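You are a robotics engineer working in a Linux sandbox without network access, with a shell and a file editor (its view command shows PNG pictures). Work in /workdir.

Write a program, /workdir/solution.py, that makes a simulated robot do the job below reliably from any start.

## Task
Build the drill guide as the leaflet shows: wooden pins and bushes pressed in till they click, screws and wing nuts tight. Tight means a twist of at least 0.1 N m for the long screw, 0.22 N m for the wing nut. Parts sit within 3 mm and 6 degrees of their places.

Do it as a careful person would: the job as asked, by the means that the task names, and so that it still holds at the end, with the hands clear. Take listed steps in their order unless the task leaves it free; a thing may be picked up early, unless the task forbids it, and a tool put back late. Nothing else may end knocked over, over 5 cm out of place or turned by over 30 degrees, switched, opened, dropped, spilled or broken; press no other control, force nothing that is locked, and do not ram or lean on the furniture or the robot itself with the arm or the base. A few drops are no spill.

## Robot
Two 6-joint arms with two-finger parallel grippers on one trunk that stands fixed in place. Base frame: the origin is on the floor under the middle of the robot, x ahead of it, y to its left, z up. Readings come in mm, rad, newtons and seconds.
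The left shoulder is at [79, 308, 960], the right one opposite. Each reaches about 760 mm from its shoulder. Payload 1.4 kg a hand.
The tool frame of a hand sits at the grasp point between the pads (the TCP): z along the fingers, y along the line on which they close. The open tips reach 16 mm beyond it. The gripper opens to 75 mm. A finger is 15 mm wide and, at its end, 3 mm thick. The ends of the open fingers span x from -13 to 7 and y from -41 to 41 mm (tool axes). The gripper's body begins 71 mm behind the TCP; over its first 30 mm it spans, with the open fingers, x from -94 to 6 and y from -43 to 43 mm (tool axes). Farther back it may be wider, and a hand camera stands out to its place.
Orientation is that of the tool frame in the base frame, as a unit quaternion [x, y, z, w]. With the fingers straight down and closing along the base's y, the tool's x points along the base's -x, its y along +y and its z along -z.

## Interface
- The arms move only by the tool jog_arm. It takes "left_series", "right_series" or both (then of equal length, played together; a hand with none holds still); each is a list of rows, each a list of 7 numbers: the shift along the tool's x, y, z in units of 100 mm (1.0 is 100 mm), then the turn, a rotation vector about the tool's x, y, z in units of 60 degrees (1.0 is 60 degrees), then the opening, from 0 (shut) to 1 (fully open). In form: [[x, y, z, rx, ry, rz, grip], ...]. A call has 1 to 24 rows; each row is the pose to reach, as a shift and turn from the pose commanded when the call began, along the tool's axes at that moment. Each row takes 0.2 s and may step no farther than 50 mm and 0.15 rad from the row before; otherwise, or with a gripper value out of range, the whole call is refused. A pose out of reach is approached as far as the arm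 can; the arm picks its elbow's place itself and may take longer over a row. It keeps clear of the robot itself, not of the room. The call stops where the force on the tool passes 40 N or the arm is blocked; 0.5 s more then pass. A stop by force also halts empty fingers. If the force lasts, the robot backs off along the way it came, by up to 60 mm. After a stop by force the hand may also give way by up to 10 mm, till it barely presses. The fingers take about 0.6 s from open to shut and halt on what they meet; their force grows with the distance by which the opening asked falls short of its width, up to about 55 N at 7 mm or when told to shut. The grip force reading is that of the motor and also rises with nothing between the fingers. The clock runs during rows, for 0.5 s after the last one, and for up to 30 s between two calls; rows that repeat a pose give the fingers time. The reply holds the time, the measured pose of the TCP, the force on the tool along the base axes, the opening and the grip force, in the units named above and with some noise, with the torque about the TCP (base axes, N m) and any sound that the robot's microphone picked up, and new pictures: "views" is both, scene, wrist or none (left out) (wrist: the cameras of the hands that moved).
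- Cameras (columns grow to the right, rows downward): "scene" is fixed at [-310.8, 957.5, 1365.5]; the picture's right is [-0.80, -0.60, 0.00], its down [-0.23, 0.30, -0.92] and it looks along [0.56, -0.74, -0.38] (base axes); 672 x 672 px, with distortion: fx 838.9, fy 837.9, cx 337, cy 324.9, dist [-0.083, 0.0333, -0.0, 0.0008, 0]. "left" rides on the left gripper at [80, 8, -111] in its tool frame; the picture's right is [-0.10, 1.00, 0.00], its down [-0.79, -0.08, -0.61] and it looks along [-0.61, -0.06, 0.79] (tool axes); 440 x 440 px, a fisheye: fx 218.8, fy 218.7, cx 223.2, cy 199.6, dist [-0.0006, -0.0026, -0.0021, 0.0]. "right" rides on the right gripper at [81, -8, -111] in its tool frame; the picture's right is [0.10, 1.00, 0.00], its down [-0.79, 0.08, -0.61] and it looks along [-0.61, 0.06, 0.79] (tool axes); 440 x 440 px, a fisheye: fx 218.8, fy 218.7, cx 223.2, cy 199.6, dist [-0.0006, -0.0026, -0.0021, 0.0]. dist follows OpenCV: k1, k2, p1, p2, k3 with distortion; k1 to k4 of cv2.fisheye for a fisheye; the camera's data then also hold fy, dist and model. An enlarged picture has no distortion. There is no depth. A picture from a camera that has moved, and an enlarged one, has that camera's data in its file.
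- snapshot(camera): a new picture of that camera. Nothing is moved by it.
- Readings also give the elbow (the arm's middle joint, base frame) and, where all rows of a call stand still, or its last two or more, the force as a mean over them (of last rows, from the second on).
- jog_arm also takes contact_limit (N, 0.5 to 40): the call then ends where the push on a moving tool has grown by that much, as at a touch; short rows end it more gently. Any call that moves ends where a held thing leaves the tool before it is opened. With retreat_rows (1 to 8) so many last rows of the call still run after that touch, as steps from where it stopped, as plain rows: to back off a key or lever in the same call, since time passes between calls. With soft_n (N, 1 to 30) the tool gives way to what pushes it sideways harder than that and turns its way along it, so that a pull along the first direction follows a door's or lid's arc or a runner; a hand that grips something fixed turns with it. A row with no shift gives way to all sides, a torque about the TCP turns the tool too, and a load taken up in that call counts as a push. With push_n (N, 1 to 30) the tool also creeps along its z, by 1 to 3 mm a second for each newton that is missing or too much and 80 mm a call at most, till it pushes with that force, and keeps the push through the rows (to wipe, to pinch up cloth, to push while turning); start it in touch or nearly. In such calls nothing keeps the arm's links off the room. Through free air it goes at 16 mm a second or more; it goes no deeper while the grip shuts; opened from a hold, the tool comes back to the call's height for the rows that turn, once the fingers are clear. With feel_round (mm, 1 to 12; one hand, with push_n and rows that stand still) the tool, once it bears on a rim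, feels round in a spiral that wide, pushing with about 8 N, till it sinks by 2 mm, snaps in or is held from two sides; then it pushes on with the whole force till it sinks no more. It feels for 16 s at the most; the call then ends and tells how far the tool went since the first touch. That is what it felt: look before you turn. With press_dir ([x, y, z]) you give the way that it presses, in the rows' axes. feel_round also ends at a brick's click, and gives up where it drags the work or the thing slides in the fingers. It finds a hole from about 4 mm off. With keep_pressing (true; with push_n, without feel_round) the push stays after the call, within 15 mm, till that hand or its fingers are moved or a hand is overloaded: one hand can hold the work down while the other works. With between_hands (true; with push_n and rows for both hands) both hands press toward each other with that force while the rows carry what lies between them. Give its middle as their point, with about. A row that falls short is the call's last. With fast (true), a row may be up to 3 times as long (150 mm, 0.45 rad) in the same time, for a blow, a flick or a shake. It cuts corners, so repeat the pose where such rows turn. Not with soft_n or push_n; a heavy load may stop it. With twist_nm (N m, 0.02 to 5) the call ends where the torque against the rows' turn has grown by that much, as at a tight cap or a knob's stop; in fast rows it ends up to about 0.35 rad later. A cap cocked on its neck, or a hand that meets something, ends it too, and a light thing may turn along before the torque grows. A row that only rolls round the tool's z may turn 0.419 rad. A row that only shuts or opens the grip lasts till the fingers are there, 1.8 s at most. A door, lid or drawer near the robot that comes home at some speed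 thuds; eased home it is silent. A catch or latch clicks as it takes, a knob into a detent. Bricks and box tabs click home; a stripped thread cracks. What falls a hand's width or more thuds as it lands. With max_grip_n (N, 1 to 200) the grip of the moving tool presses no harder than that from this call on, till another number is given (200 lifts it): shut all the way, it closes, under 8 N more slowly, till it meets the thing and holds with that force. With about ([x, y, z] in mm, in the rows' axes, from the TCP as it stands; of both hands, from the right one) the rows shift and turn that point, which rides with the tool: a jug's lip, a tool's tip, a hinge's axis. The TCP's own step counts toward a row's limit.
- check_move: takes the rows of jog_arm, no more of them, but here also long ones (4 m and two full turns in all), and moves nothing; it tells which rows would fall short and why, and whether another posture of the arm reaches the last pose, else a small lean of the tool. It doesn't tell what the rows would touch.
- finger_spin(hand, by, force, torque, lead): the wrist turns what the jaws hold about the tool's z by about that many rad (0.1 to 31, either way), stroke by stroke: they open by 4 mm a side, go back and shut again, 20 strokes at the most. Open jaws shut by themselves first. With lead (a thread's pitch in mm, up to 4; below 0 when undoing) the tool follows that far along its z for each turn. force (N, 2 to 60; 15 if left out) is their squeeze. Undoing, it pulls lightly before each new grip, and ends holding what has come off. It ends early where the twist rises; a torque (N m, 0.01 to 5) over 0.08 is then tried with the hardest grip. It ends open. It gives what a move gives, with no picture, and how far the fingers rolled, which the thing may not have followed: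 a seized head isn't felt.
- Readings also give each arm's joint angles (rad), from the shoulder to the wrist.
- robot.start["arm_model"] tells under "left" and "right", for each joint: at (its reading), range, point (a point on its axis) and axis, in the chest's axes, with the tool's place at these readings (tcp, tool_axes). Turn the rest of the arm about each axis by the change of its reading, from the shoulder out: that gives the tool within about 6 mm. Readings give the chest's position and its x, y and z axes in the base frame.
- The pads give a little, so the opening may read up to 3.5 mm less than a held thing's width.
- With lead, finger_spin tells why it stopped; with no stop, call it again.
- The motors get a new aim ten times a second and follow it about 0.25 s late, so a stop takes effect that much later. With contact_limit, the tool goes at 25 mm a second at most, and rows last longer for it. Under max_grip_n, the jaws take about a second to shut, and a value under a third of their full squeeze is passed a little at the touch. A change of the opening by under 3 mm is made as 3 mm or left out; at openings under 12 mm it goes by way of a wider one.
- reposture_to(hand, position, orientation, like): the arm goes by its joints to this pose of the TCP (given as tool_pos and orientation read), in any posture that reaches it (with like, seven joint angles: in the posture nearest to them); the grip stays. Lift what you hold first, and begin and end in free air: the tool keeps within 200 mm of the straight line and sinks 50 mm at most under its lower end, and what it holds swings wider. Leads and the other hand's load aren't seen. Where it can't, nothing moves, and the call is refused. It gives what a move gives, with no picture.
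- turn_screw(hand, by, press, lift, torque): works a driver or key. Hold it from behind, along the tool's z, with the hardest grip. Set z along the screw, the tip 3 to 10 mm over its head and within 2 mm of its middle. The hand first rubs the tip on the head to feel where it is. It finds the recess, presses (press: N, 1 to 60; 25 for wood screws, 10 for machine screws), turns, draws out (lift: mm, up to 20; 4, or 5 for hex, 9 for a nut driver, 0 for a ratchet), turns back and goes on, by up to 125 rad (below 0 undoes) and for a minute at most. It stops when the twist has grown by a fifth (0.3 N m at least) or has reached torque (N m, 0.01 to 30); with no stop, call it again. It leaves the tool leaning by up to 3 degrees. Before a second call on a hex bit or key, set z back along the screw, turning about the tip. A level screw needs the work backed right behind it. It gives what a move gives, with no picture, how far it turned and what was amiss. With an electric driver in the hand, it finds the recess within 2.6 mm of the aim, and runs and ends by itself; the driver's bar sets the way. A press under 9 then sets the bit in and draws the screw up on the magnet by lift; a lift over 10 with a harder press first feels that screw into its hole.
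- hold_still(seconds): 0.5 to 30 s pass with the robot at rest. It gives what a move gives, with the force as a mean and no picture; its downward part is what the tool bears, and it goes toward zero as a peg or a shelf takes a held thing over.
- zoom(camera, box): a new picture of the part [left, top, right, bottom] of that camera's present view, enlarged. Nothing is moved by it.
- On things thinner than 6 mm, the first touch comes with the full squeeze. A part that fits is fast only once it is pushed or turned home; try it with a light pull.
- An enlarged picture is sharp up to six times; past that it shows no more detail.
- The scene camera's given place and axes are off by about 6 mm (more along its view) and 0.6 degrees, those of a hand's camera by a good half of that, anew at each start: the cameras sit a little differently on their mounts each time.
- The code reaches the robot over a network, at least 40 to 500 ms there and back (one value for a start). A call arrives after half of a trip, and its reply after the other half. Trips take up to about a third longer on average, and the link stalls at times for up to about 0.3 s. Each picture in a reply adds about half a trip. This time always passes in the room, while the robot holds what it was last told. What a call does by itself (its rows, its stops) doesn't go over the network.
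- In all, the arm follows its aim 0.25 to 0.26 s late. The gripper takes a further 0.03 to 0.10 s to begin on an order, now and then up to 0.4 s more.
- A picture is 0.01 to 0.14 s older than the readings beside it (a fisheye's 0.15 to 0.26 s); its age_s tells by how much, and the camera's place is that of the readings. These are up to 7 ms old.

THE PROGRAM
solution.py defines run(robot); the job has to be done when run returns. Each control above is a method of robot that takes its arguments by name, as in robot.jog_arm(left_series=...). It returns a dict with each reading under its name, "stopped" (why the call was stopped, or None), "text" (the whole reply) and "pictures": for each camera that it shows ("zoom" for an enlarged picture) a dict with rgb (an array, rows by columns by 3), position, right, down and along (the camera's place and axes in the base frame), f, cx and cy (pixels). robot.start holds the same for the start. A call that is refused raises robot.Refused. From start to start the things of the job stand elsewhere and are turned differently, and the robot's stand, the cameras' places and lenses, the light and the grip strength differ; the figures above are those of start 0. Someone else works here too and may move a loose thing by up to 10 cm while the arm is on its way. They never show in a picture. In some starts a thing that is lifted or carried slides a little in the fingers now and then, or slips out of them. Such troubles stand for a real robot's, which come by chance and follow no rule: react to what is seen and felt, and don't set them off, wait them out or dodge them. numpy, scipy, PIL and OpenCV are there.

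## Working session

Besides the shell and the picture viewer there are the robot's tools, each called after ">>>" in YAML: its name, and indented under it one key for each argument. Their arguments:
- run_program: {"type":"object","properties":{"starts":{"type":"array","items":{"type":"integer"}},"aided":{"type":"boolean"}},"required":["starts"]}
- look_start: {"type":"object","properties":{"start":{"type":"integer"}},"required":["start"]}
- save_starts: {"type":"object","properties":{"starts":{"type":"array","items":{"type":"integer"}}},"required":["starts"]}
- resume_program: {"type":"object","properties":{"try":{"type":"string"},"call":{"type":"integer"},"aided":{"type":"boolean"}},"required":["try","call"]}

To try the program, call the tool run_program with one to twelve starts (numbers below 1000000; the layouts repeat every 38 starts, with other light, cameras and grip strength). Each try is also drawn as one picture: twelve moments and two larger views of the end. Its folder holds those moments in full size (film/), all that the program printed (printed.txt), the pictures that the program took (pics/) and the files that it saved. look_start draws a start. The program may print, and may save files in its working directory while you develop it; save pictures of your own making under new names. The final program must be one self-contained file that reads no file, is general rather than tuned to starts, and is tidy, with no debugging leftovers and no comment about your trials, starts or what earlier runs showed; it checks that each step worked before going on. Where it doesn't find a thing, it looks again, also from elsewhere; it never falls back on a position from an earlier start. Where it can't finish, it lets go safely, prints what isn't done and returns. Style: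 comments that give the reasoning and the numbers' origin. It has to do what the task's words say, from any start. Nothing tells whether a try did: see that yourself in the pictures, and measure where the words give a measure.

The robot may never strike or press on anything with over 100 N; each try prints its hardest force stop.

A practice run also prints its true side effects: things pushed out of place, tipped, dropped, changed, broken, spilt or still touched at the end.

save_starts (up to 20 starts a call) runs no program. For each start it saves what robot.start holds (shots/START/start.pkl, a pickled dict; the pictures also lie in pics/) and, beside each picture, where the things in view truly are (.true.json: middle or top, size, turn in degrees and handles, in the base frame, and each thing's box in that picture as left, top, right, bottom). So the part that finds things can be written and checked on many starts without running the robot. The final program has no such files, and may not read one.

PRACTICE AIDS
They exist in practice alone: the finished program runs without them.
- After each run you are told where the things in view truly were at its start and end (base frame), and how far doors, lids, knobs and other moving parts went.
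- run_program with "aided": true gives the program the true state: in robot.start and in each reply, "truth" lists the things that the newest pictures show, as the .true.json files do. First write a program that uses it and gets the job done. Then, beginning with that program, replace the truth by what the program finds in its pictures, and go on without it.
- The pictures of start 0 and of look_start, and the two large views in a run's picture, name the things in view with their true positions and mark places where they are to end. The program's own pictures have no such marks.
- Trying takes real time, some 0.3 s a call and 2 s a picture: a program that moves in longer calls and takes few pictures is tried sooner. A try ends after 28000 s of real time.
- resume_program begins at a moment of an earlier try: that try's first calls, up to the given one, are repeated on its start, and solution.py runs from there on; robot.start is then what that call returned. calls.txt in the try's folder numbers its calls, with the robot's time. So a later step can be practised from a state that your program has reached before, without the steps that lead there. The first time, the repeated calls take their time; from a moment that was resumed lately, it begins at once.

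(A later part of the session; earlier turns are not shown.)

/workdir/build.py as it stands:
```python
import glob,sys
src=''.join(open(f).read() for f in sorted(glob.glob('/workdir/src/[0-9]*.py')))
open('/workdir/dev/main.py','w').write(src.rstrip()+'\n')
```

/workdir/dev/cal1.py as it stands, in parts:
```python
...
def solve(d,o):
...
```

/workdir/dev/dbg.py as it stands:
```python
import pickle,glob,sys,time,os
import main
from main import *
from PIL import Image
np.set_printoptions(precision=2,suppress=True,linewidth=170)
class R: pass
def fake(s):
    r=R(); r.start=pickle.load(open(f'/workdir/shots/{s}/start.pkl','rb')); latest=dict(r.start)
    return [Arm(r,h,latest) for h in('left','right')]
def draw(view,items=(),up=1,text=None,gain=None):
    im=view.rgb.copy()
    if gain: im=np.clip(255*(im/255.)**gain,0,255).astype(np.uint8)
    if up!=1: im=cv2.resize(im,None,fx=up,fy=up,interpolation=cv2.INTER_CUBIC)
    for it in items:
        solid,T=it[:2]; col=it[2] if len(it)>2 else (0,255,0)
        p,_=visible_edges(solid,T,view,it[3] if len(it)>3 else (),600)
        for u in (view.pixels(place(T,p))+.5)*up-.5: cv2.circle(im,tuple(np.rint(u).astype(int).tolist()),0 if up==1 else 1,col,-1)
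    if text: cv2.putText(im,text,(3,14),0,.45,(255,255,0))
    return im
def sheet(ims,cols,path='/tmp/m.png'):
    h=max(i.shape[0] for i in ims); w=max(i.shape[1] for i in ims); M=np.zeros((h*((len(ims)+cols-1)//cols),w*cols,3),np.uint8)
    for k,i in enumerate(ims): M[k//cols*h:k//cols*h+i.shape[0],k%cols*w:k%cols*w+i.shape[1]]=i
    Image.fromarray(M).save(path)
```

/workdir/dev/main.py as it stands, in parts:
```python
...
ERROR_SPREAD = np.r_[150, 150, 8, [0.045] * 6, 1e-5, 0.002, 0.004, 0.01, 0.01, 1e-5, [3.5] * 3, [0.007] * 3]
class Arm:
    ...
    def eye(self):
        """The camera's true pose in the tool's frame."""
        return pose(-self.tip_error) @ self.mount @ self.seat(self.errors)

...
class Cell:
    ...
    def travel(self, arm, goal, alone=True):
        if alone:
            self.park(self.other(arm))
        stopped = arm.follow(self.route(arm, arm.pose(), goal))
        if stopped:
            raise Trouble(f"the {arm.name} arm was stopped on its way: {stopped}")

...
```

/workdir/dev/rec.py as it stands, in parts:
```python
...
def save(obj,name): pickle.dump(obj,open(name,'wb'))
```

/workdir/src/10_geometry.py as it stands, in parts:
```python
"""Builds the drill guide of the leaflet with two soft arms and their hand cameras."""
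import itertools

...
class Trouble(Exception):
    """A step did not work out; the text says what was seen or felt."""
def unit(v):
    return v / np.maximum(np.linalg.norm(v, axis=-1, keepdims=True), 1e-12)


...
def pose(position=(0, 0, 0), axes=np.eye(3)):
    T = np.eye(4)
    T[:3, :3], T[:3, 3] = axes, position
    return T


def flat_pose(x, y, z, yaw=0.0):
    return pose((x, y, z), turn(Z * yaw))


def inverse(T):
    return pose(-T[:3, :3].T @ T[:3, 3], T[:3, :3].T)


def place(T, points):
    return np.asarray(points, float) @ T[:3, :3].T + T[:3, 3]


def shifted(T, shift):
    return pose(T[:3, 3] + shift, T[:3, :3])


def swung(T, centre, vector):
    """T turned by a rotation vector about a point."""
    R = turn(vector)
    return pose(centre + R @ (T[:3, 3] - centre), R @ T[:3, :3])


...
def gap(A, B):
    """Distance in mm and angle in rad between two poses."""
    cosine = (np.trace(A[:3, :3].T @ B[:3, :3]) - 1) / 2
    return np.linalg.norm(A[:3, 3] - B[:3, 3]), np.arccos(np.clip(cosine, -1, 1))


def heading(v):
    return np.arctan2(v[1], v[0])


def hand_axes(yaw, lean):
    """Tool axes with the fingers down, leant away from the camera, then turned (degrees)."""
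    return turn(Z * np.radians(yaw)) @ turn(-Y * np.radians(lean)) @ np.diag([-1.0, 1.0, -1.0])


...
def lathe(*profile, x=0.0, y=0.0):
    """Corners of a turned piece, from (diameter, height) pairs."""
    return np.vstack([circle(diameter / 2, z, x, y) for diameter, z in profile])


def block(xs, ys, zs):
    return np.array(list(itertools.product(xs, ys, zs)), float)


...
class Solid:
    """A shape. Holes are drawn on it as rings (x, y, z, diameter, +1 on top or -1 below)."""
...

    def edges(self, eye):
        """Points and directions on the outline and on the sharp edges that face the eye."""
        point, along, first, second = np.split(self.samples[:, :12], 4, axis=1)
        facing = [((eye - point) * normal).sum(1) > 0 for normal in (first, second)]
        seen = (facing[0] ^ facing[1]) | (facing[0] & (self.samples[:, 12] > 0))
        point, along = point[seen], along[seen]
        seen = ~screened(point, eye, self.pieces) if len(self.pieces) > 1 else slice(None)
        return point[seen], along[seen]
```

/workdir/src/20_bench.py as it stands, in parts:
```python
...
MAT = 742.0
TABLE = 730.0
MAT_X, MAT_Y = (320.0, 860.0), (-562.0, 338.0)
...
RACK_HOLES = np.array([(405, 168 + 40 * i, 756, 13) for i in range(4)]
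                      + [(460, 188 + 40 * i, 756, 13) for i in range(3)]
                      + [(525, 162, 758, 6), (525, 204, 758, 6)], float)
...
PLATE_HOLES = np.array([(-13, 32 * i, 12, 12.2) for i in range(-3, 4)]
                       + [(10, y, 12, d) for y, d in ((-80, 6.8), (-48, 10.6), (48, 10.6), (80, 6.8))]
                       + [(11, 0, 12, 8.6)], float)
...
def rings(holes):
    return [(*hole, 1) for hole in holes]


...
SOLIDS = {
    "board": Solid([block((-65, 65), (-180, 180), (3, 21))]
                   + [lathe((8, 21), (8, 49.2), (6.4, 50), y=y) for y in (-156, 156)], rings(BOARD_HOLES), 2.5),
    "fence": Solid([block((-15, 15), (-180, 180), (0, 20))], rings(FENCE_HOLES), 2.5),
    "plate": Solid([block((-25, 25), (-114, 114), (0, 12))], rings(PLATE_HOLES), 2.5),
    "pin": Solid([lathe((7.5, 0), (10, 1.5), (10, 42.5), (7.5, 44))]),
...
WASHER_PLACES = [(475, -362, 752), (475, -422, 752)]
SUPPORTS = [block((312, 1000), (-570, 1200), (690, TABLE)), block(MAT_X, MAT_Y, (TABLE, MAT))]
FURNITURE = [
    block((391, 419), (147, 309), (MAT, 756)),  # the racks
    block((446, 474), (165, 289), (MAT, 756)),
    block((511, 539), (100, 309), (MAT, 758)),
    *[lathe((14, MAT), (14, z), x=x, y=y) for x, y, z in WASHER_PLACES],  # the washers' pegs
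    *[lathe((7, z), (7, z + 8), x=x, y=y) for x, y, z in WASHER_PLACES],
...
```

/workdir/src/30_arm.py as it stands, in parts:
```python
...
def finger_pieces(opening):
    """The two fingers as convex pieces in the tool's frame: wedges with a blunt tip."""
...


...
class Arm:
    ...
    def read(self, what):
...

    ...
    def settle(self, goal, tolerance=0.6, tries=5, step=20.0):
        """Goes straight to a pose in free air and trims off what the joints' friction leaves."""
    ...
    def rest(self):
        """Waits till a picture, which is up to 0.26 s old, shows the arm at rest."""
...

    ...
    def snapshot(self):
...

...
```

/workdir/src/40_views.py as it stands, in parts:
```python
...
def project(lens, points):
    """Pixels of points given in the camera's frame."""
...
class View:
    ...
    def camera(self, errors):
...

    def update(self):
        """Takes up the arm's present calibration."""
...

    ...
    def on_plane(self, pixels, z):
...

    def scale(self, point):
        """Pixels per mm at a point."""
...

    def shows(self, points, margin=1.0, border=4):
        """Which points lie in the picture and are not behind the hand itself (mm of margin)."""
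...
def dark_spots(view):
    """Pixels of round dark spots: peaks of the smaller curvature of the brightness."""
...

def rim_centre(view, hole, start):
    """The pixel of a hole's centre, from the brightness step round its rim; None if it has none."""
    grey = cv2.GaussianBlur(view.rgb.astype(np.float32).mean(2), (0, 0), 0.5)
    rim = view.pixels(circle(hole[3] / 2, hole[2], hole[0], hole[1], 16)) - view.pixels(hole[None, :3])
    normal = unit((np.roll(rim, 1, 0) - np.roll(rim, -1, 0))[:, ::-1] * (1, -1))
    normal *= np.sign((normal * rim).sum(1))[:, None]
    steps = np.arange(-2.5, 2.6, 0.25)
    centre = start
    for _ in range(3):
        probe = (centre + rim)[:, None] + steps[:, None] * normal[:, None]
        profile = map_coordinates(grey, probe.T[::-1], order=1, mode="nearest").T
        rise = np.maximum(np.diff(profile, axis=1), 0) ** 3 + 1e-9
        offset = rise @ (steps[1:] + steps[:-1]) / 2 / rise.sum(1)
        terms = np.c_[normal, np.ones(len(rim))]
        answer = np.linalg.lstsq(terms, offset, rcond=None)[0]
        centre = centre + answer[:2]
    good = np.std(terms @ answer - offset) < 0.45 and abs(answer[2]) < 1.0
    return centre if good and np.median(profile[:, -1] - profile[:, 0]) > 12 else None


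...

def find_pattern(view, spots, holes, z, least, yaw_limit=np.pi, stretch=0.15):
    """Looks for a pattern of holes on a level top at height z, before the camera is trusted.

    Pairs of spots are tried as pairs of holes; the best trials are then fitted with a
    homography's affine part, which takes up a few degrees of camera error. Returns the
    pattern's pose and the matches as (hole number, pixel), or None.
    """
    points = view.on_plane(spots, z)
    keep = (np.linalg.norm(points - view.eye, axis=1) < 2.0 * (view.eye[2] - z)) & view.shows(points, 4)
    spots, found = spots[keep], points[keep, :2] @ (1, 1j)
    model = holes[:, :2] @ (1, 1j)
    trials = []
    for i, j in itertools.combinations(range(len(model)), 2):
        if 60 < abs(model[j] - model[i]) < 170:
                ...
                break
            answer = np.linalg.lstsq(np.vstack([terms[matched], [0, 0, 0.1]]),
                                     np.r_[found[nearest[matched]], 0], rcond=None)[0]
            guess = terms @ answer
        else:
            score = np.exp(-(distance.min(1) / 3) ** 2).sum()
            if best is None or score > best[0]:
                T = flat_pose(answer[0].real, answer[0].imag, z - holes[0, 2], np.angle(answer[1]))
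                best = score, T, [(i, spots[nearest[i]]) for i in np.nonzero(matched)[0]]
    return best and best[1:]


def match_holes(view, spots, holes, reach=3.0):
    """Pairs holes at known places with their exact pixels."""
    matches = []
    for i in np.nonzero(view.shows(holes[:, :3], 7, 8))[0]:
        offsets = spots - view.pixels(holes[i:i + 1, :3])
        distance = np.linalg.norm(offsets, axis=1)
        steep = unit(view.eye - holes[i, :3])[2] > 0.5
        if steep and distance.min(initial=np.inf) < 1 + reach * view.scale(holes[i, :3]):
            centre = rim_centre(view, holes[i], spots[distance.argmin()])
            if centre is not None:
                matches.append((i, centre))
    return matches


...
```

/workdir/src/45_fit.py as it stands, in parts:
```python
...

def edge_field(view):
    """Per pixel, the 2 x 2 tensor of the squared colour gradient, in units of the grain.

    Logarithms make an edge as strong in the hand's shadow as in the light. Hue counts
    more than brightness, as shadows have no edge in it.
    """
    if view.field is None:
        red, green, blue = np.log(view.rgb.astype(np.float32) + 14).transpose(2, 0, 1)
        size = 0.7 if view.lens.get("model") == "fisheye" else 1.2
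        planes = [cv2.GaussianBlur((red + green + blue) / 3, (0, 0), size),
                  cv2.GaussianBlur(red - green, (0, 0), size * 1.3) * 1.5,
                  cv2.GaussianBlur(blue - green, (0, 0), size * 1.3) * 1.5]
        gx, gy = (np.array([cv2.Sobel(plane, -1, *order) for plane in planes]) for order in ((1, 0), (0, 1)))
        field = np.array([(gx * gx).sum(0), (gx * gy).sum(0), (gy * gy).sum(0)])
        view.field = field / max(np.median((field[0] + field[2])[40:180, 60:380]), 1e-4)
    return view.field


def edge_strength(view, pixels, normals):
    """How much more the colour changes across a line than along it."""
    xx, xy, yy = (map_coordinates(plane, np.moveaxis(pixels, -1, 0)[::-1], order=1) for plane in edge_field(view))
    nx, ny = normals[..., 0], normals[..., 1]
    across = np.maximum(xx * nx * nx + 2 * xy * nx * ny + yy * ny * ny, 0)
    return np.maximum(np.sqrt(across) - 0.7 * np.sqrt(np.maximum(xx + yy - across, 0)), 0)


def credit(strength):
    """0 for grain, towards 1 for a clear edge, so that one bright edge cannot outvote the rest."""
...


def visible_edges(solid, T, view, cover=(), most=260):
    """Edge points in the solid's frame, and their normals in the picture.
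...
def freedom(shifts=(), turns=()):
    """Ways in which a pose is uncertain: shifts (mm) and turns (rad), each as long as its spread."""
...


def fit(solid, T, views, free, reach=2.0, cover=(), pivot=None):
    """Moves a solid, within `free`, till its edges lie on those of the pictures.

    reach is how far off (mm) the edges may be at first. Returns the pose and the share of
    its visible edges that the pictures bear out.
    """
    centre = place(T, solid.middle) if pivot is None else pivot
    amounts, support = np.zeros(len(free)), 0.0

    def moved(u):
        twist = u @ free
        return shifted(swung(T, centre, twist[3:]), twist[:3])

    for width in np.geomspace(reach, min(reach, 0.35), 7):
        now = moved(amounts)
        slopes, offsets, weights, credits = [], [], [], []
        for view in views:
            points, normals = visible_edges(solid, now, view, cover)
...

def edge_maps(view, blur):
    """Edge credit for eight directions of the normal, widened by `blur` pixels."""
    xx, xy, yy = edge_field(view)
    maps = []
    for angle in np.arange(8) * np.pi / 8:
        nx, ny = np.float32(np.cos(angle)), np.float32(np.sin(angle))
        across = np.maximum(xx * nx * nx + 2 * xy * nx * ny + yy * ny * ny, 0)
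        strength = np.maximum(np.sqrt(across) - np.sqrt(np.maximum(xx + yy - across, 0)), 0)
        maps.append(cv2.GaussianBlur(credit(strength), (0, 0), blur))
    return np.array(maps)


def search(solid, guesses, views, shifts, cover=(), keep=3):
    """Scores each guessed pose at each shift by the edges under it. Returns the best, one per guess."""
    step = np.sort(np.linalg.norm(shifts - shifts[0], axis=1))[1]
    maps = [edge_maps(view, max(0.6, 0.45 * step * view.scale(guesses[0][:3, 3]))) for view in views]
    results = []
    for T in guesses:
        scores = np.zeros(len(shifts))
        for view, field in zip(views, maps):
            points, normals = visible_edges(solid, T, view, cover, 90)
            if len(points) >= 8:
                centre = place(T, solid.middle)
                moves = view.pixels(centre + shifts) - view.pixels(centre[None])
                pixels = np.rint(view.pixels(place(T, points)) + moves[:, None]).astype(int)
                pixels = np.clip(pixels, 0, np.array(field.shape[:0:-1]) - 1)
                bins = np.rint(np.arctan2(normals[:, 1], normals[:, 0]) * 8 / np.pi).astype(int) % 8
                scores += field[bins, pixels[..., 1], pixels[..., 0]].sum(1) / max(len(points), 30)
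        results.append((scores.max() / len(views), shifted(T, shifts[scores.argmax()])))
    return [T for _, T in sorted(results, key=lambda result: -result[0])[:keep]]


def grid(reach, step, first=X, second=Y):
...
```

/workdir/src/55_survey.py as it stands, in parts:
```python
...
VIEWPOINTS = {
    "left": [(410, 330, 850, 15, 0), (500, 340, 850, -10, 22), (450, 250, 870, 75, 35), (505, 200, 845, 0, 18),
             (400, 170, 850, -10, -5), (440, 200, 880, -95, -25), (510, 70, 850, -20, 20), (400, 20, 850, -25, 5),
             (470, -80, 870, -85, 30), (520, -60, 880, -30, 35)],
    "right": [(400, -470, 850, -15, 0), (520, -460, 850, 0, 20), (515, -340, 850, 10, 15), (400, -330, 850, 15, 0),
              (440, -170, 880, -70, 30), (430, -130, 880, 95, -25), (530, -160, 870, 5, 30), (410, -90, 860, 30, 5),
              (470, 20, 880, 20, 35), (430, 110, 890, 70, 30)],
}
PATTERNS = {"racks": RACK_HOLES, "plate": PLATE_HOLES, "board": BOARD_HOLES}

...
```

View /tmp/m.png

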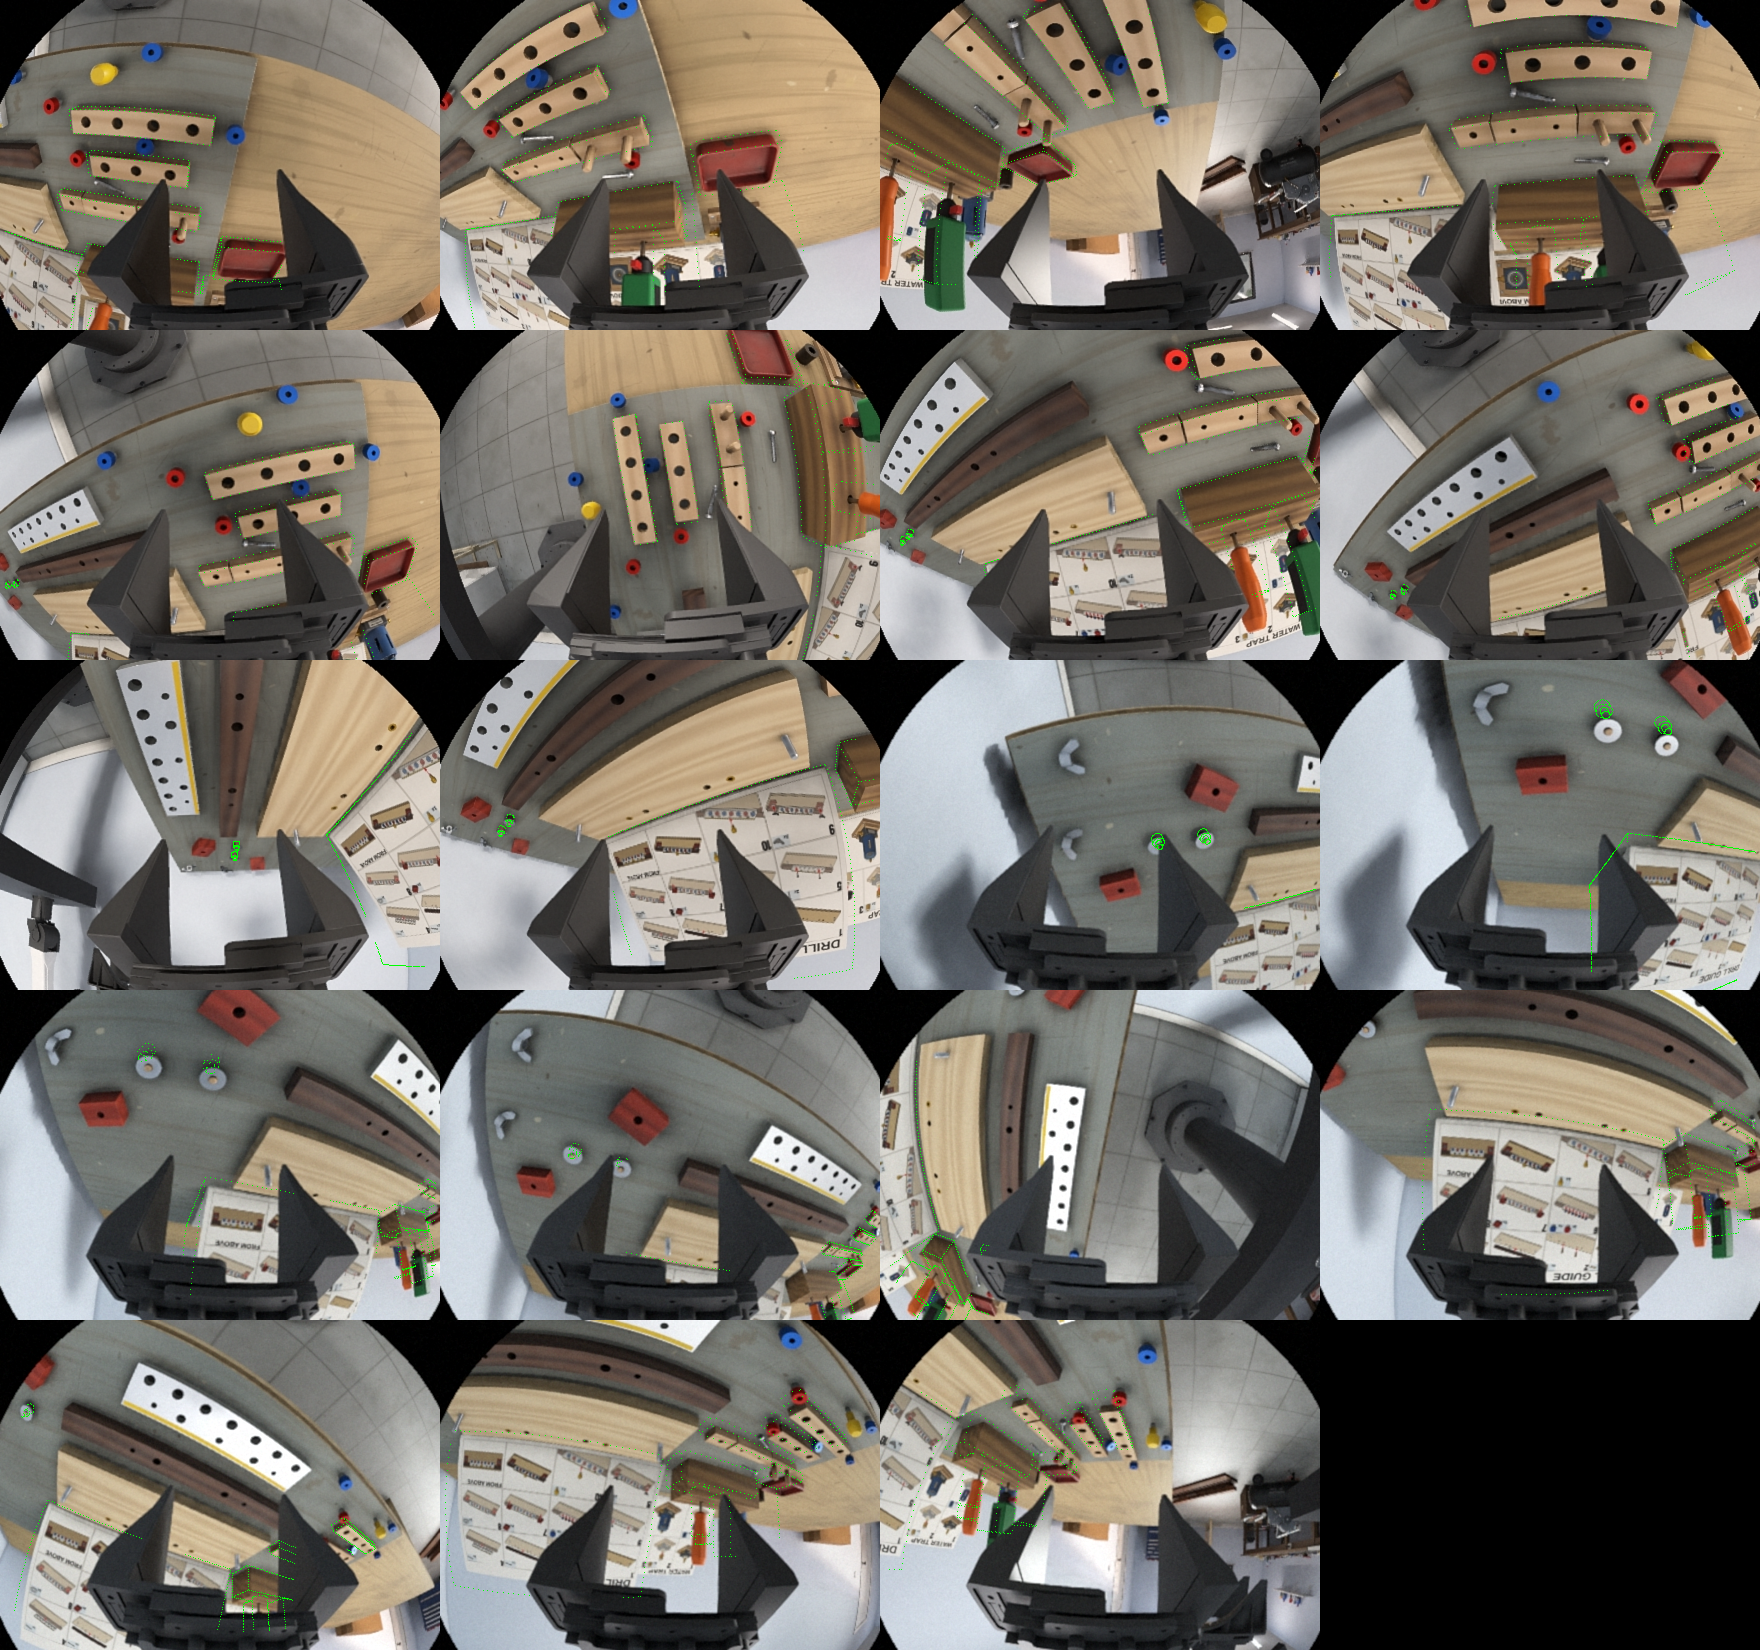

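```bash
cd /workdir/src; python - <<'EOF'
s=open('40_views.py').read()
i=s.index('def rim_centre'); j=s.index('def find_pattern')
s=s[:i]+s[j:]
i=s.index('def match_holes')
s=s[:i]
s=s.replace("""return best and best[1:]""","""return best and best[1:]""")
s=s.replace("best = score, T, [(i, spots[nearest[i]]) for i in np.nonzero(matched)[0]]","best = score, T, holes[matched, :3], spots[nearest[matched]]")
s=s.replace("""pattern's pose and the matches as (hole number, pixel), or None.""","""pattern's pose, the holes that were matched and their pixels, or None.""")
s+='''PLAN_X, PLAN_Y = np.arange(300, 680.0), np.arange(-575, 460.0)  # a plan has one cell per mm


def plan_view(view, z):
    """The picture redrawn from above on the level z, and how finely (px per mm) it shows each cell.

    Colours are logarithms relative to the mat's, which takes out exposure and colour cast.
    """
    coarse = block(PLAN_X[2::5], PLAN_Y[2::5], (z,))
    shape = len(PLAN_X) // 5, len(PLAN_Y) // 5

    def fine(values):
        return cv2.resize(values.reshape(*shape, -1).astype(np.float32), (len(PLAN_Y), len(PLAN_X)))

    colour = np.log(cv2.remap(view.rgb, fine(view.pixels(coarse)), None, cv2.INTER_CUBIC) + np.float32(8))
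    detail = fine(view.scale(coarse) * unit(view.eye - coarse)[:, 2]) * (fine(view.shows(coarse, 3)) > 0.99)
    mat = (detail > 0.3) & (PLAN_X[:, None] > MAT_X[0]) & (PLAN_Y > MAT_Y[0]) & (PLAN_Y < MAT_Y[1])
    samples = colour[mat][::7]
    if len(samples) < 500:
        return colour, 0 * detail
    # Wood and paint are all redder than the mat, which is the greenest thing in view.
    green = samples @ (-0.75, 1, -0.25)
    return colour - np.median(samples[green > np.percentile(green, 65)], 0).astype(np.float32), detail


def mosaic(views, z):
    """One plan from many pictures, each cell from those that show it best."""
    total, weights = 0, 1e-9
    for view in views:
        colour, detail = plan_view(view, z)
        total, weights = total + colour * detail[..., None] ** 6, weights + detail ** 6
    return total / weights[..., None]


'''
open('40_views.py','w').write(s)

s=open('45_fit.py').read()
i=s.index('def edge_field'); j=s.index('def edge_strength')
s=s[:i]+'''def edge_field(view):
    """Per pixel, the 2 x 2 tensor of the squared colour gradient, in units of the grain.

    Dividing by the local brightness makes an edge as strong in the hand's shadow as in the
    light. Hue counts more than brightness, as a shadow on the grey mat has no edge in it.
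    """
    if view.field is None:
        red, green, blue = view.rgb.astype(np.float32).transpose(2, 0, 1)
        grey, size = (red + green + blue) / 3, 0.7 if view.lens.get("model") == "fisheye" else 1.2
        planes = [cv2.GaussianBlur(grey, (0, 0), size)]
        planes += [1.5 * cv2.GaussianBlur(channel - green, (0, 0), 1.3 * size) for channel in (red, blue)]
        gx, gy = (np.array([cv2.Sobel(plane, -1, *order) for plane in planes]) for order in ((1, 0), (0, 1)))
        field = np.array([(gx * gx).sum(0), (gx * gy).sum(0), (gy * gy).sum(0)])
        field /= (cv2.GaussianBlur(grey, (0, 0), 8 * size) + 25) ** 2
        view.field = field / max(np.median((field[0] + field[2])[40:180, 60:380]), 1e-4)
    return view.field


'''+s[j:]
i=s.index('def fit('); j=s.index('def edge_maps')
s=s[:i]+'''def nearest_edges(view, pixels, normals, span):
    """For each pixel, the way along its normal to the best edge within about `span`, and its worth."""
    steps = np.linspace(-1.5, 1.5, 25) * span
    profile = edge_strength(view, pixels[:, None] + steps[:, None] * normals[:, None], normals[:, None])
    before, here, after = profile[:, :-2], profile[:, 1:-1], profile[:, 2:]
    worth = credit(here) * (here >= np.maximum(before, after)) * np.exp(-0.5 * (steps[1:-1] / span) ** 2)
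    pick = np.arange(len(pixels)), worth.argmax(1)
    nudge = 0.5 * (after - before)[pick] / np.maximum((2 * here - before - after)[pick], 1e-6)
    return steps[1:-1][pick[1]] + np.clip(nudge, -1, 1) * (steps[1] - steps[0]), worth[pick]


def fit(solid, T, views, free, reach=2.0, cover=(), pivot=None):
    """Moves a solid, within `free`, till its edges lie on those of the pictures.

    reach is how far off (mm) the edges may be at first. Returns the pose and the share of
    its visible edges that the pictures bear out.
    """
    centre = place(T, solid.middle) if pivot is None else pivot
    amounts, support = np.zeros(len(free)), 0.0

    def moved(u):
        twist = u @ free
        return shifted(swung(T, centre, twist[3:]), twist[:3])

    for width in np.geomspace(reach, min(reach, 0.35), 7):
        now = moved(amounts)
        nudged = [moved(amounts + 0.01 * step) for step in np.eye(len(free))]
        slopes, offsets, weights, worths = [], [], [], []
        for view in views:
            points, normals = visible_edges(solid, now, view, cover)
            if len(points) >= 8:
                pixels, span = view.pixels(place(now, points)), max(width * view.scale(centre), 1.2)
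                offset, worth = nearest_edges(view, pixels, normals, span)
                slope = [((view.pixels(place(other, points)) - pixels) * normals).sum(1) / 0.01 for other in nudged]
                slopes.append(np.array(slope).T / span)
                offsets.append(offset / span)
                # Neighbouring samples share their errors: a picture counts as 60 of them.
                weights.append(9 * worth * min(1, 60 / len(points)))
                worths.append(worth)
        if not slopes:
            return T, 0.0
        slope, offset, weight = np.vstack(slopes), np.concatenate(offsets), np.concatenate(weights)
        change = np.zeros(len(free))
        for _ in range(4):
            trust = weight / (1 + 6 * (offset - slope @ change) ** 2)
            change = np.linalg.solve(slope.T * trust @ slope + np.eye(len(free)), slope.T * trust @ offset - amounts)
        amounts, support = amounts + change, np.concatenate(worths).mean()
    return moved(amounts), support


'''+s[j:]
open('45_fit.py','w').write(s)

s=open('55_survey.py').read()
s=s.replace("(450, 250, 870, 75, 35)","(440, 190, 870, 75, 25)").replace("(470, -80, 870, -85, 30), (520, -60, 880, -30, 35)","(450, 40, 870, -80, 30), (470, -20, 870, -35, 22)")
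s=s.replace("(430, -130, 880, 95, -25)","(400, -200, 880, 80, -15)").replace("(470, 20, 880, 20, 35), (430, 110, 890, 70, 30)","(450, -20, 870, 25, 20), (400, 60, 870, 55, 10)")
i=s.index('PATTERNS =')
s=s[:i]+'''

def adjust(arms, sightings, poses):
    """Fits the arms' errors, and the flat poses of the loose things, to all sightings at once.

    A sighting is (view, name, points, pixels, normals, weights): points of the thing `name`
    (of the bench itself, if `poses` lacks it) were seen at these pixels, measured along the
    normals. The spread of the errors is the prior. Returns the median miss in pixels.
    """
    size = len(ERROR_SPREAD)
    first = {key: i * size for i, key in enumerate(arms)}
    first.update({name: len(arms) * size + 3 * i for i, name in enumerate(poses)})
    prior = np.r_[np.ones(len(arms) * size), np.full(3 * len(poses), 1e-6)]
    nudges = [flat_pose(*step[:2], 0, step[2] / 100) for step in 0.001 * np.eye(3)]
    for _ in range(8):
        errors = np.concatenate([arm.errors / ERROR_SPREAD for arm in arms] + [np.zeros(3 * len(poses))])
        normal_matrix, gradient, misses, cameras = np.diag(prior), prior * errors, [], {}
        for view, name, points, pixels, normals, weights in sightings:
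            if view not in cameras:
                cameras[view] = [inverse(view.camera(view.arm.errors + step * ERROR_SPREAD))
                                 for step in 0.001 * np.eye(size + 1, size, -1)]
            T = poses.get(name, np.eye(4))
            variants = [back @ T for back in cameras[view]] + [cameras[view][0] @ T @ nudge for nudge in nudges]
            miss, *others = (((project(view.lens, place(V, points)) - pixels) * normals).sum(1) for V in variants)
            slope = np.zeros((len(miss), len(prior)))
            slope[:, first[view.arm]:first[view.arm] + size] = (others[:size] - miss).T / 0.001
            if name in poses:
                slope[:, first[name]:first[name] + 3] = (others[size:] - miss).T / 0.001
            trust = weights / np.sqrt(1 + (miss / 0.5) ** 2)  # a far miss is likely a mismatch
            normal_matrix += slope.T * trust @ slope
            gradient += slope.T * trust @ miss
            misses.append(miss)
        change = -np.linalg.solve(normal_matrix, gradient)
        for arm in arms:
            arm.errors = arm.errors + change[first[arm]:first[arm] + size] * ERROR_SPREAD
        for name in poses:
            x, y, yaw = change[first[name]:first[name] + 3]
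            poses[name] = poses[name] @ flat_pose(x, y, 0, yaw / 100)
    return np.median(abs(np.concatenate(misses)))


def hole_sighting(view, name, holes, pixels):
    """Hole centres as a sighting: each is measured across and down the picture."""
    return (view, name, np.repeat(holes, 2, 0), np.repeat(pixels, 2, 0),
            np.tile(np.eye(2), (len(holes), 1)), np.full(2 * len(holes), 4.0))


def find_bench(cell):
    """Looks for the racks from above all tall things; that tells roughly where the arms stand."""
    arm = cell.left
    for x, y in ((400, 230), (440, 300), (350, 130), (440, 130), (350, 350)):
        arm.settle(pose((x, y, 965), hand_axes(0, 3)), 8, step=40)
        view = arm.snapshot()
        found = find_pattern(view, dark_spots(view), RACK_HOLES, RACK_HOLES[0, 2], 7, yaw_limit=0.5)
        if found:
            adjust([arm], [hole_sighting(view, "bench", *found[1:])], {})
            cell.right.errors[:2] = arm.errors[:2]
            return
    raise Trouble("the racks are nowhere to be seen")


def commonest(poses):
    """The pose that most of the others agree with."""
    return max(poses, key=lambda A: sum(gap(A, B)[0] < 25 and gap(A, B)[1] < 0.2 for B in poses))


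def find_slab(views, kind):
    """The rough pose of the board (pale wood) or the fence (dark wood), from a plan of its colour."""
    solid = SOLIDS[kind]
    red, green, blue = cv2.GaussianBlur(mosaic(views, MAT + 20), (0, 0), 1.5).transpose(2, 0, 1)
    if kind == "board":
        likely = (red - blue > 0.12) & (red - green < 0.3) & (green > 0.1)
    else:
        likely = (red - green > 0.12) & (red - green < 0.65) & (green < 0.05)
    likely = cv2.resize((likely & (PLAN_Y < 330)).astype(np.float32), None, fx=0.5, fy=0.5, interpolation=cv2.INTER_AREA)
    x, y = np.mgrid[-200:201:2, -200:201:2]
    best = []
    for yaw in np.radians(np.arange(-45, 45, 1.5)):
        beyond = np.maximum(abs(x * np.cos(yaw) + y * np.sin(yaw)) - solid.high[0],
                            abs(y * np.cos(yaw) - x * np.sin(yaw)) - solid.high[1])
        template = np.where(beyond < 0, 1, np.where(beyond < 14, -0.8, 0)).astype(np.float32)
        score = cv2.filter2D(likely, -1, template, borderType=cv2.BORDER_CONSTANT) / (beyond < 0).sum()
        i, j = np.unravel_index(score.argmax(), score.shape)
        best.append((score[i, j], PLAN_X[2 * i], PLAN_Y[2 * j], MAT, yaw))
    return flat_pose(*max(best)[1:]) if max(best)[0] > 0.3 else None


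def edge_sightings(view, poses, rough):
    """Matches the edges of all big things. rough: first shift the whole scene onto the picture."""
    solids = {"bench": (BENCH, np.eye(4)), **{name: (SOLIDS[name], T) for name, T in poses.items()}}
    offset = np.eye(4)
    if rough:
        scene = Solid.joined(solids.values())
        scene.middle = view.on_plane(np.array([[220.0, 110.0]]), MAT)[0]
        offset = search(scene, [offset], [view], grid(26, 2), most=400)[0]
        offset = fit(scene, offset, [view], freedom(4 * np.eye(3), 0.02 * np.eye(3)), 4)[0]
    sightings = []
    for name, (solid, T) in solids.items():
        cover = [(other, offset @ there) for other, there in solids.values() if other is not solid]
        points, normals = visible_edges(solid, offset @ T, view, cover, 400)
        near = view.scale(place(T, points)) > 0.6
        points, normals = points[near], normals[near]
        if len(points) >= 8:
            pixels = view.pixels(place(offset @ T, points))
            way, worth = nearest_edges(view, pixels, normals, 1.5)
            sightings.append((view, name, points, pixels + way[:, None] * normals, normals, worth ** 2))
    return sightings


def survey(cell):
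    """Takes pictures all over the mat."""
    find_bench(cell)
    views = []
    for arm in cell.arms:
        for viewpoint in VIEWPOINTS[arm.name]:
            T = cell.viewpoint(arm, *viewpoint)
            if T is not None:
                cell.travel(arm, T)
                arm.rest()
                views.append(arm.snapshot())
    return views


def calibrate(cell, views):
    """Calibrates both arms: first on the patterns of holes, then on all edges of the big things.

    Returns the poses of board, fence and plate.
    """
    sightings, plates = [], []
    for view in views:
        spots = dark_spots(view)
        racks = find_pattern(view, spots, RACK_HOLES, RACK_HOLES[0, 2], 7, yaw_limit=0.3)
        plate = find_pattern(view, spots, PLATE_HOLES, MAT + 12, 9)
        if racks and np.linalg.norm(place(racks[0], RACK_HOLES[5, :3]) - RACK_HOLES[5, :3]) < 60:
            sightings.append(hole_sighting(view, "bench", *racks[1:]))
        if plate:
            sightings.append(hole_sighting(view, "plate", *plate[1:]))
            plates.append(plate[0])
    poses = {"plate": commonest(plates)} if plates else {}
    adjust(cell.arms, sightings, poses)
    for view in views:
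        view.update()
    for kind in ("board", "fence"):
        T = find_slab(views, kind)
        if T is not None:
            poses[kind] = fit(SOLIDS[kind], T, views, freedom((5 * X, 5 * Y), (0.03 * Z,)), 6)[0]
    for rough in (True, True, False, False):
        sightings = [sighting for view in views for sighting in edge_sightings(view, poses, rough)]
        miss = adjust(cell.arms, sightings, poses)
        for view in views:
            view.update()
    return poses, miss, sightings


'''
open('55_survey.py','w').write(s)
s=open('45_fit.py').read()
s=s.replace("cover=(), keep=3):","cover=(), keep=3, most=90):").replace("visible_edges(solid, T, view, cover, 90)","visible_edges(solid, T, view, cover, most)")
s=s.replace("""                centre = place(T, solid.middle)
                moves = view.pixels(centre + shifts) - view.pixels(centre[None])
                pixels = np.rint(view.pixels(place(T, points)) + moves[:, None]).astype(int)
""","""                there = place(T, points)
                pixels = view.pixels(there)
                slopes = np.array([view.pixels(there + axis) - pixels for axis in np.eye(3)])
                pixels = np.rint(pixels + np.tensordot(shifts, slopes, 1)).astype(int)
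""").replace("view.scale(guesses[0][:3, 3])","view.scale(place(guesses[0], solid.middle))")
open('45_fit.py','w').write(s)
s=open('10_geometry.py').read()
s=s.replace("    def edges(self, eye):",'''    @staticmethod
    def joined(members):
        """Several (solid, pose) pairs as one shape to look for."""
        whole = copy.copy(SOLIDS["washer"])
        whole.pieces = [faces @ inverse(T) for solid, T in members for faces in solid.pieces]
        whole.samples = np.vstack([np.c_[place(T, solid.samples[:, :3]),
                                         (solid.samples[:, 3:12].reshape(-1, 3, 3) @ T[:3, :3].T).reshape(-1, 9),
                                         solid.samples[:, 12]] for solid, T in members])
        return whole

    def edges(self, eye):''').replace("import itertools","import copy\nimport itertools")
open('10_geometry.py','w').write(s)
s=open('20_bench.py').read()
s=s.replace("FURNITURE = [\n","RACKS = [block((391, 419), (147, 309), (MAT, 756)), block((446, 474), (165, 289), (MAT, 756)),\n         block((511, 539), (100, 309), (MAT, 758))]\nFURNITURE = RACKS + [\n")
s=s.replace("""    block((391, 419), (147, 309), (MAT, 756)),  # the racks
    block((446, 474), (165, 289), (MAT, 756)),
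    block((511, 539), (100, 309), (MAT, 758)),
""","")
s=s.rstrip()+"""
BENCH = Solid(RACKS + [block(MAT_X, MAT_Y, (TABLE, MAT))] + [lathe((24, z), (24, z + 2), x=x, y=y) for x, y, z in WASHER_PLACES],
              rings(RACK_HOLES), 4)


"""
open('20_bench.py','w').write(s)
EOF
cd ..; python build.py; cd dev; cat > t1.py <<'EOF'
from dbg import *
for run in sys.argv[1:]:
    d=pickle.load(open(run+'/survey.pk','rb')); cell,views=d['cell'],d['views']; t=time.time()
    poses,miss,S=calibrate(cell,views); print(run,round(miss,3),round(time.time()-t,1),{k:np.r_[T[:2,3],np.degrees(heading(T[:,0]))] for k,T in poses.items()})
    for a in cell.arms: print(a.errors[:3],np.degrees(a.errors[3:15]),a.errors[15:18],np.degrees(a.errors[18:]))
    pickle.dump(dict(d,poses=poses),open(run+'/cal.pk','wb'))
ims=[draw(v,[(BENCH,np.eye(4))]+[(SOLIDS[k],T,(255,0,255)) for k,T in poses.items()])[:330] for v in views]
sheet(ims,4)
M=mosaic(views,752); Image.fromarray(np.clip(110*np.exp(M),0,255).astype(np.uint8)[::-1,::-1]).save('/tmp/mos.png')
EOF
python t1.py ../runs/013_start1 ../runs/013_start13
```

```text
../runs/013_start1 0.453 16.9 {'plate': array([ 384.22, -113.06,    0.07]), 'board': array([ 569.37, -112.61,   -0.19]), 'fence': array([ 454.78, -112.46,   -0.11])}
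[105.07   1.85  10.01] [-0.59  0.46  1.07 -2.35  0.67 -1.25  0.    0.03  0.17  0.09  1.06 -0.  ] [ 0.47 -3.26 -4.07] [-0.35 -0.12 -0.16]
[113.78   0.37   5.04] [ 0.06 -0.41  1.57  0.72 -0.68 -0.85  0.    0.07 -0.01  0.55  1.28 -0.  ] [ 3.88 -4.14 -4.41] [-0.24 -0.3  -0.39]
../runs/013_start13 0.501 15.1 {'plate': array([ 384.79, -113.06,   -0.04]), 'board': array([ 573.9 , -109.52,    3.18]), 'fence': array([ 454.7 , -112.53,   -0.19])}
[-90.98 -98.82  -8.57] [-0.28 -3.5  -0.45  1.86  0.67 -2.15  0.    0.16  0.26  0.27  1.   -0.  ] [ 2.27 -2.94  4.1 ] [-0.16 -0.01 -0.15]
[-107.15  -99.23   -9.23] [ 0.13 -2.5   1.09 -2.2   0.13  0.11  0.    0.04  0.05  0.18  0.39 -0.  ] [-4.2   0.95 -2.17] [-0.44 -0.33 -0.1 ]
```

View /tmp/mos.png

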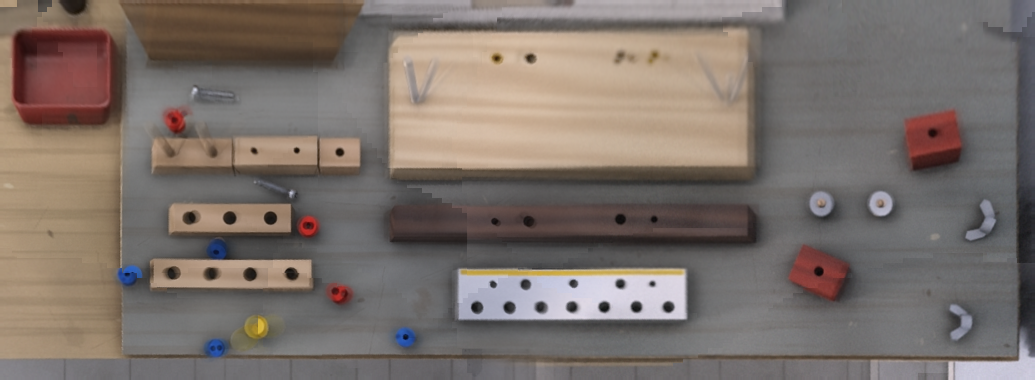

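```bash
cd /workdir/src; python - <<'EOF'
s=open('55_survey.py').read()
s=s.replace("""            poses[kind] = fit(SOLIDS[kind], T, views, freedom((5 * X, 5 * Y), (0.03 * Z,)), 6)[0]
""","""            guesses = [T @ flat_pose(0, 0, 0, yaw) for yaw in np.radians(np.arange(-5, 5.1, 1))]
            T = search(SOLIDS[kind], guesses, views, grid(16, 2), most=200)[0]
            poses[kind] = fit(SOLIDS[kind], T, views, freedom((5 * X, 5 * Y), (0.03 * Z,)), 3)[0]
""")
open('55_survey.py','w').write(s)
s=open('20_bench.py').read()
s=s.replace("block((391, 419), (147, 309), (MAT, 756)), block((446, 474), (165, 289), (MAT, 756))","block((391, 419), (148, 308), (MAT, 756)), block((446, 474), (168, 288), (MAT, 756))").replace("(511, 539), (100, 309)","(511, 539), (100, 308)")
open('20_bench.py','w').write(s)
EOF
cd ..; python build.py; cd dev; python t1.py ../runs/013_start1 ../runs/013_start13; cat > t2.py <<'EOF'
from dbg import *
ims=[]
for run in sys.argv[1:]:
    d=pickle.load(open(run+'/cal.pk','rb'))
    for v in d['tips']:
        v.update(); tips=Solid(finger_pieces(v.opening)[::3],spacing=.6); tips.samples=tips.samples[tips.samples[:,2]>-6]
        g=search(tips,[v.tool],[v],grid(9,.7,*v.pose[:3,:2].T),None)[0]
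        T,q=fit(tips,g,[v],freedom(4*v.tool[:3,:3].T),1.5,None); print(v.arm.name,v.opening,(inverse(v.tool)@T)[:3,3],round(q,2))
        ims.append(draw(v,[(tips,T,(0,255,0),None)],gain=.6))
sheet(ims,4)
EOF
python t2.py ../runs/013_start1 ../runs/013_start13
```

```text
../runs/013_start1 0.452 18.2 {'plate': array([ 384.27, -112.97,    0.06]), 'board': array([ 569.38, -112.61,   -0.19]), 'fence': array([ 454.81, -112.41,   -0.11])}
[105.36   1.86   9.5 ] [-0.6   0.3   1.12 -2.31  0.67 -1.27  0.    0.03  0.18  0.08  1.11 -0.  ] [ 0.46 -3.37 -4.03] [-0.37 -0.12 -0.15]
[113.78   0.45   4.97] [ 0.05 -0.38  1.54  0.76 -0.68 -0.85  0.    0.07 -0.01  0.55  1.28 -0.  ] [ 3.89 -4.17 -4.46] [-0.25 -0.3  -0.39]
../runs/013_start13 0.397 18.6 {'plate': array([ 384.77, -112.68,   -0.03]), 'board': array([ 569.47, -112.24,   -0.07]), 'fence': array([ 454.75, -112.24,   -0.17])}
[-90.18 -98.25 -14.27] [-0.32 -4.33  0.55  2.29  0.62 -2.14  0.    0.19  0.05  0.18  0.35 -0.  ] [ 2.29 -1.3   2.65] [-0.18  0.02 -0.14]
[-107.57  -99.01   -7.62] [ 0.14 -2.46  1.15 -2.22  0.01  0.13  0.    0.06 -0.01  0.26  0.65 -0.  ] [-3.99  0.91 -2.1 ] [-0.4  -0.28 -0.07]
left 13.9 [-0.61 -0.02 -2.7 ] 0.93
left 74.9 [-3.73 -2.36  1.65] 0.54
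right 14.2 [ 1.14  0.57 -4.09] 0.9
right 74.9 [ 0.81  0.71 -5.1 ] 0.67
left 14.0 [ 1.04  0.07 -3.58] 0.91
left 75.1 [ 0.34 -0.05 -3.22] 0.69
right 14.0 [ 1.07 -0.98 -2.73] 0.87
right 74.8 [ 1.03 -0.87 -3.7 ] 0.67
```

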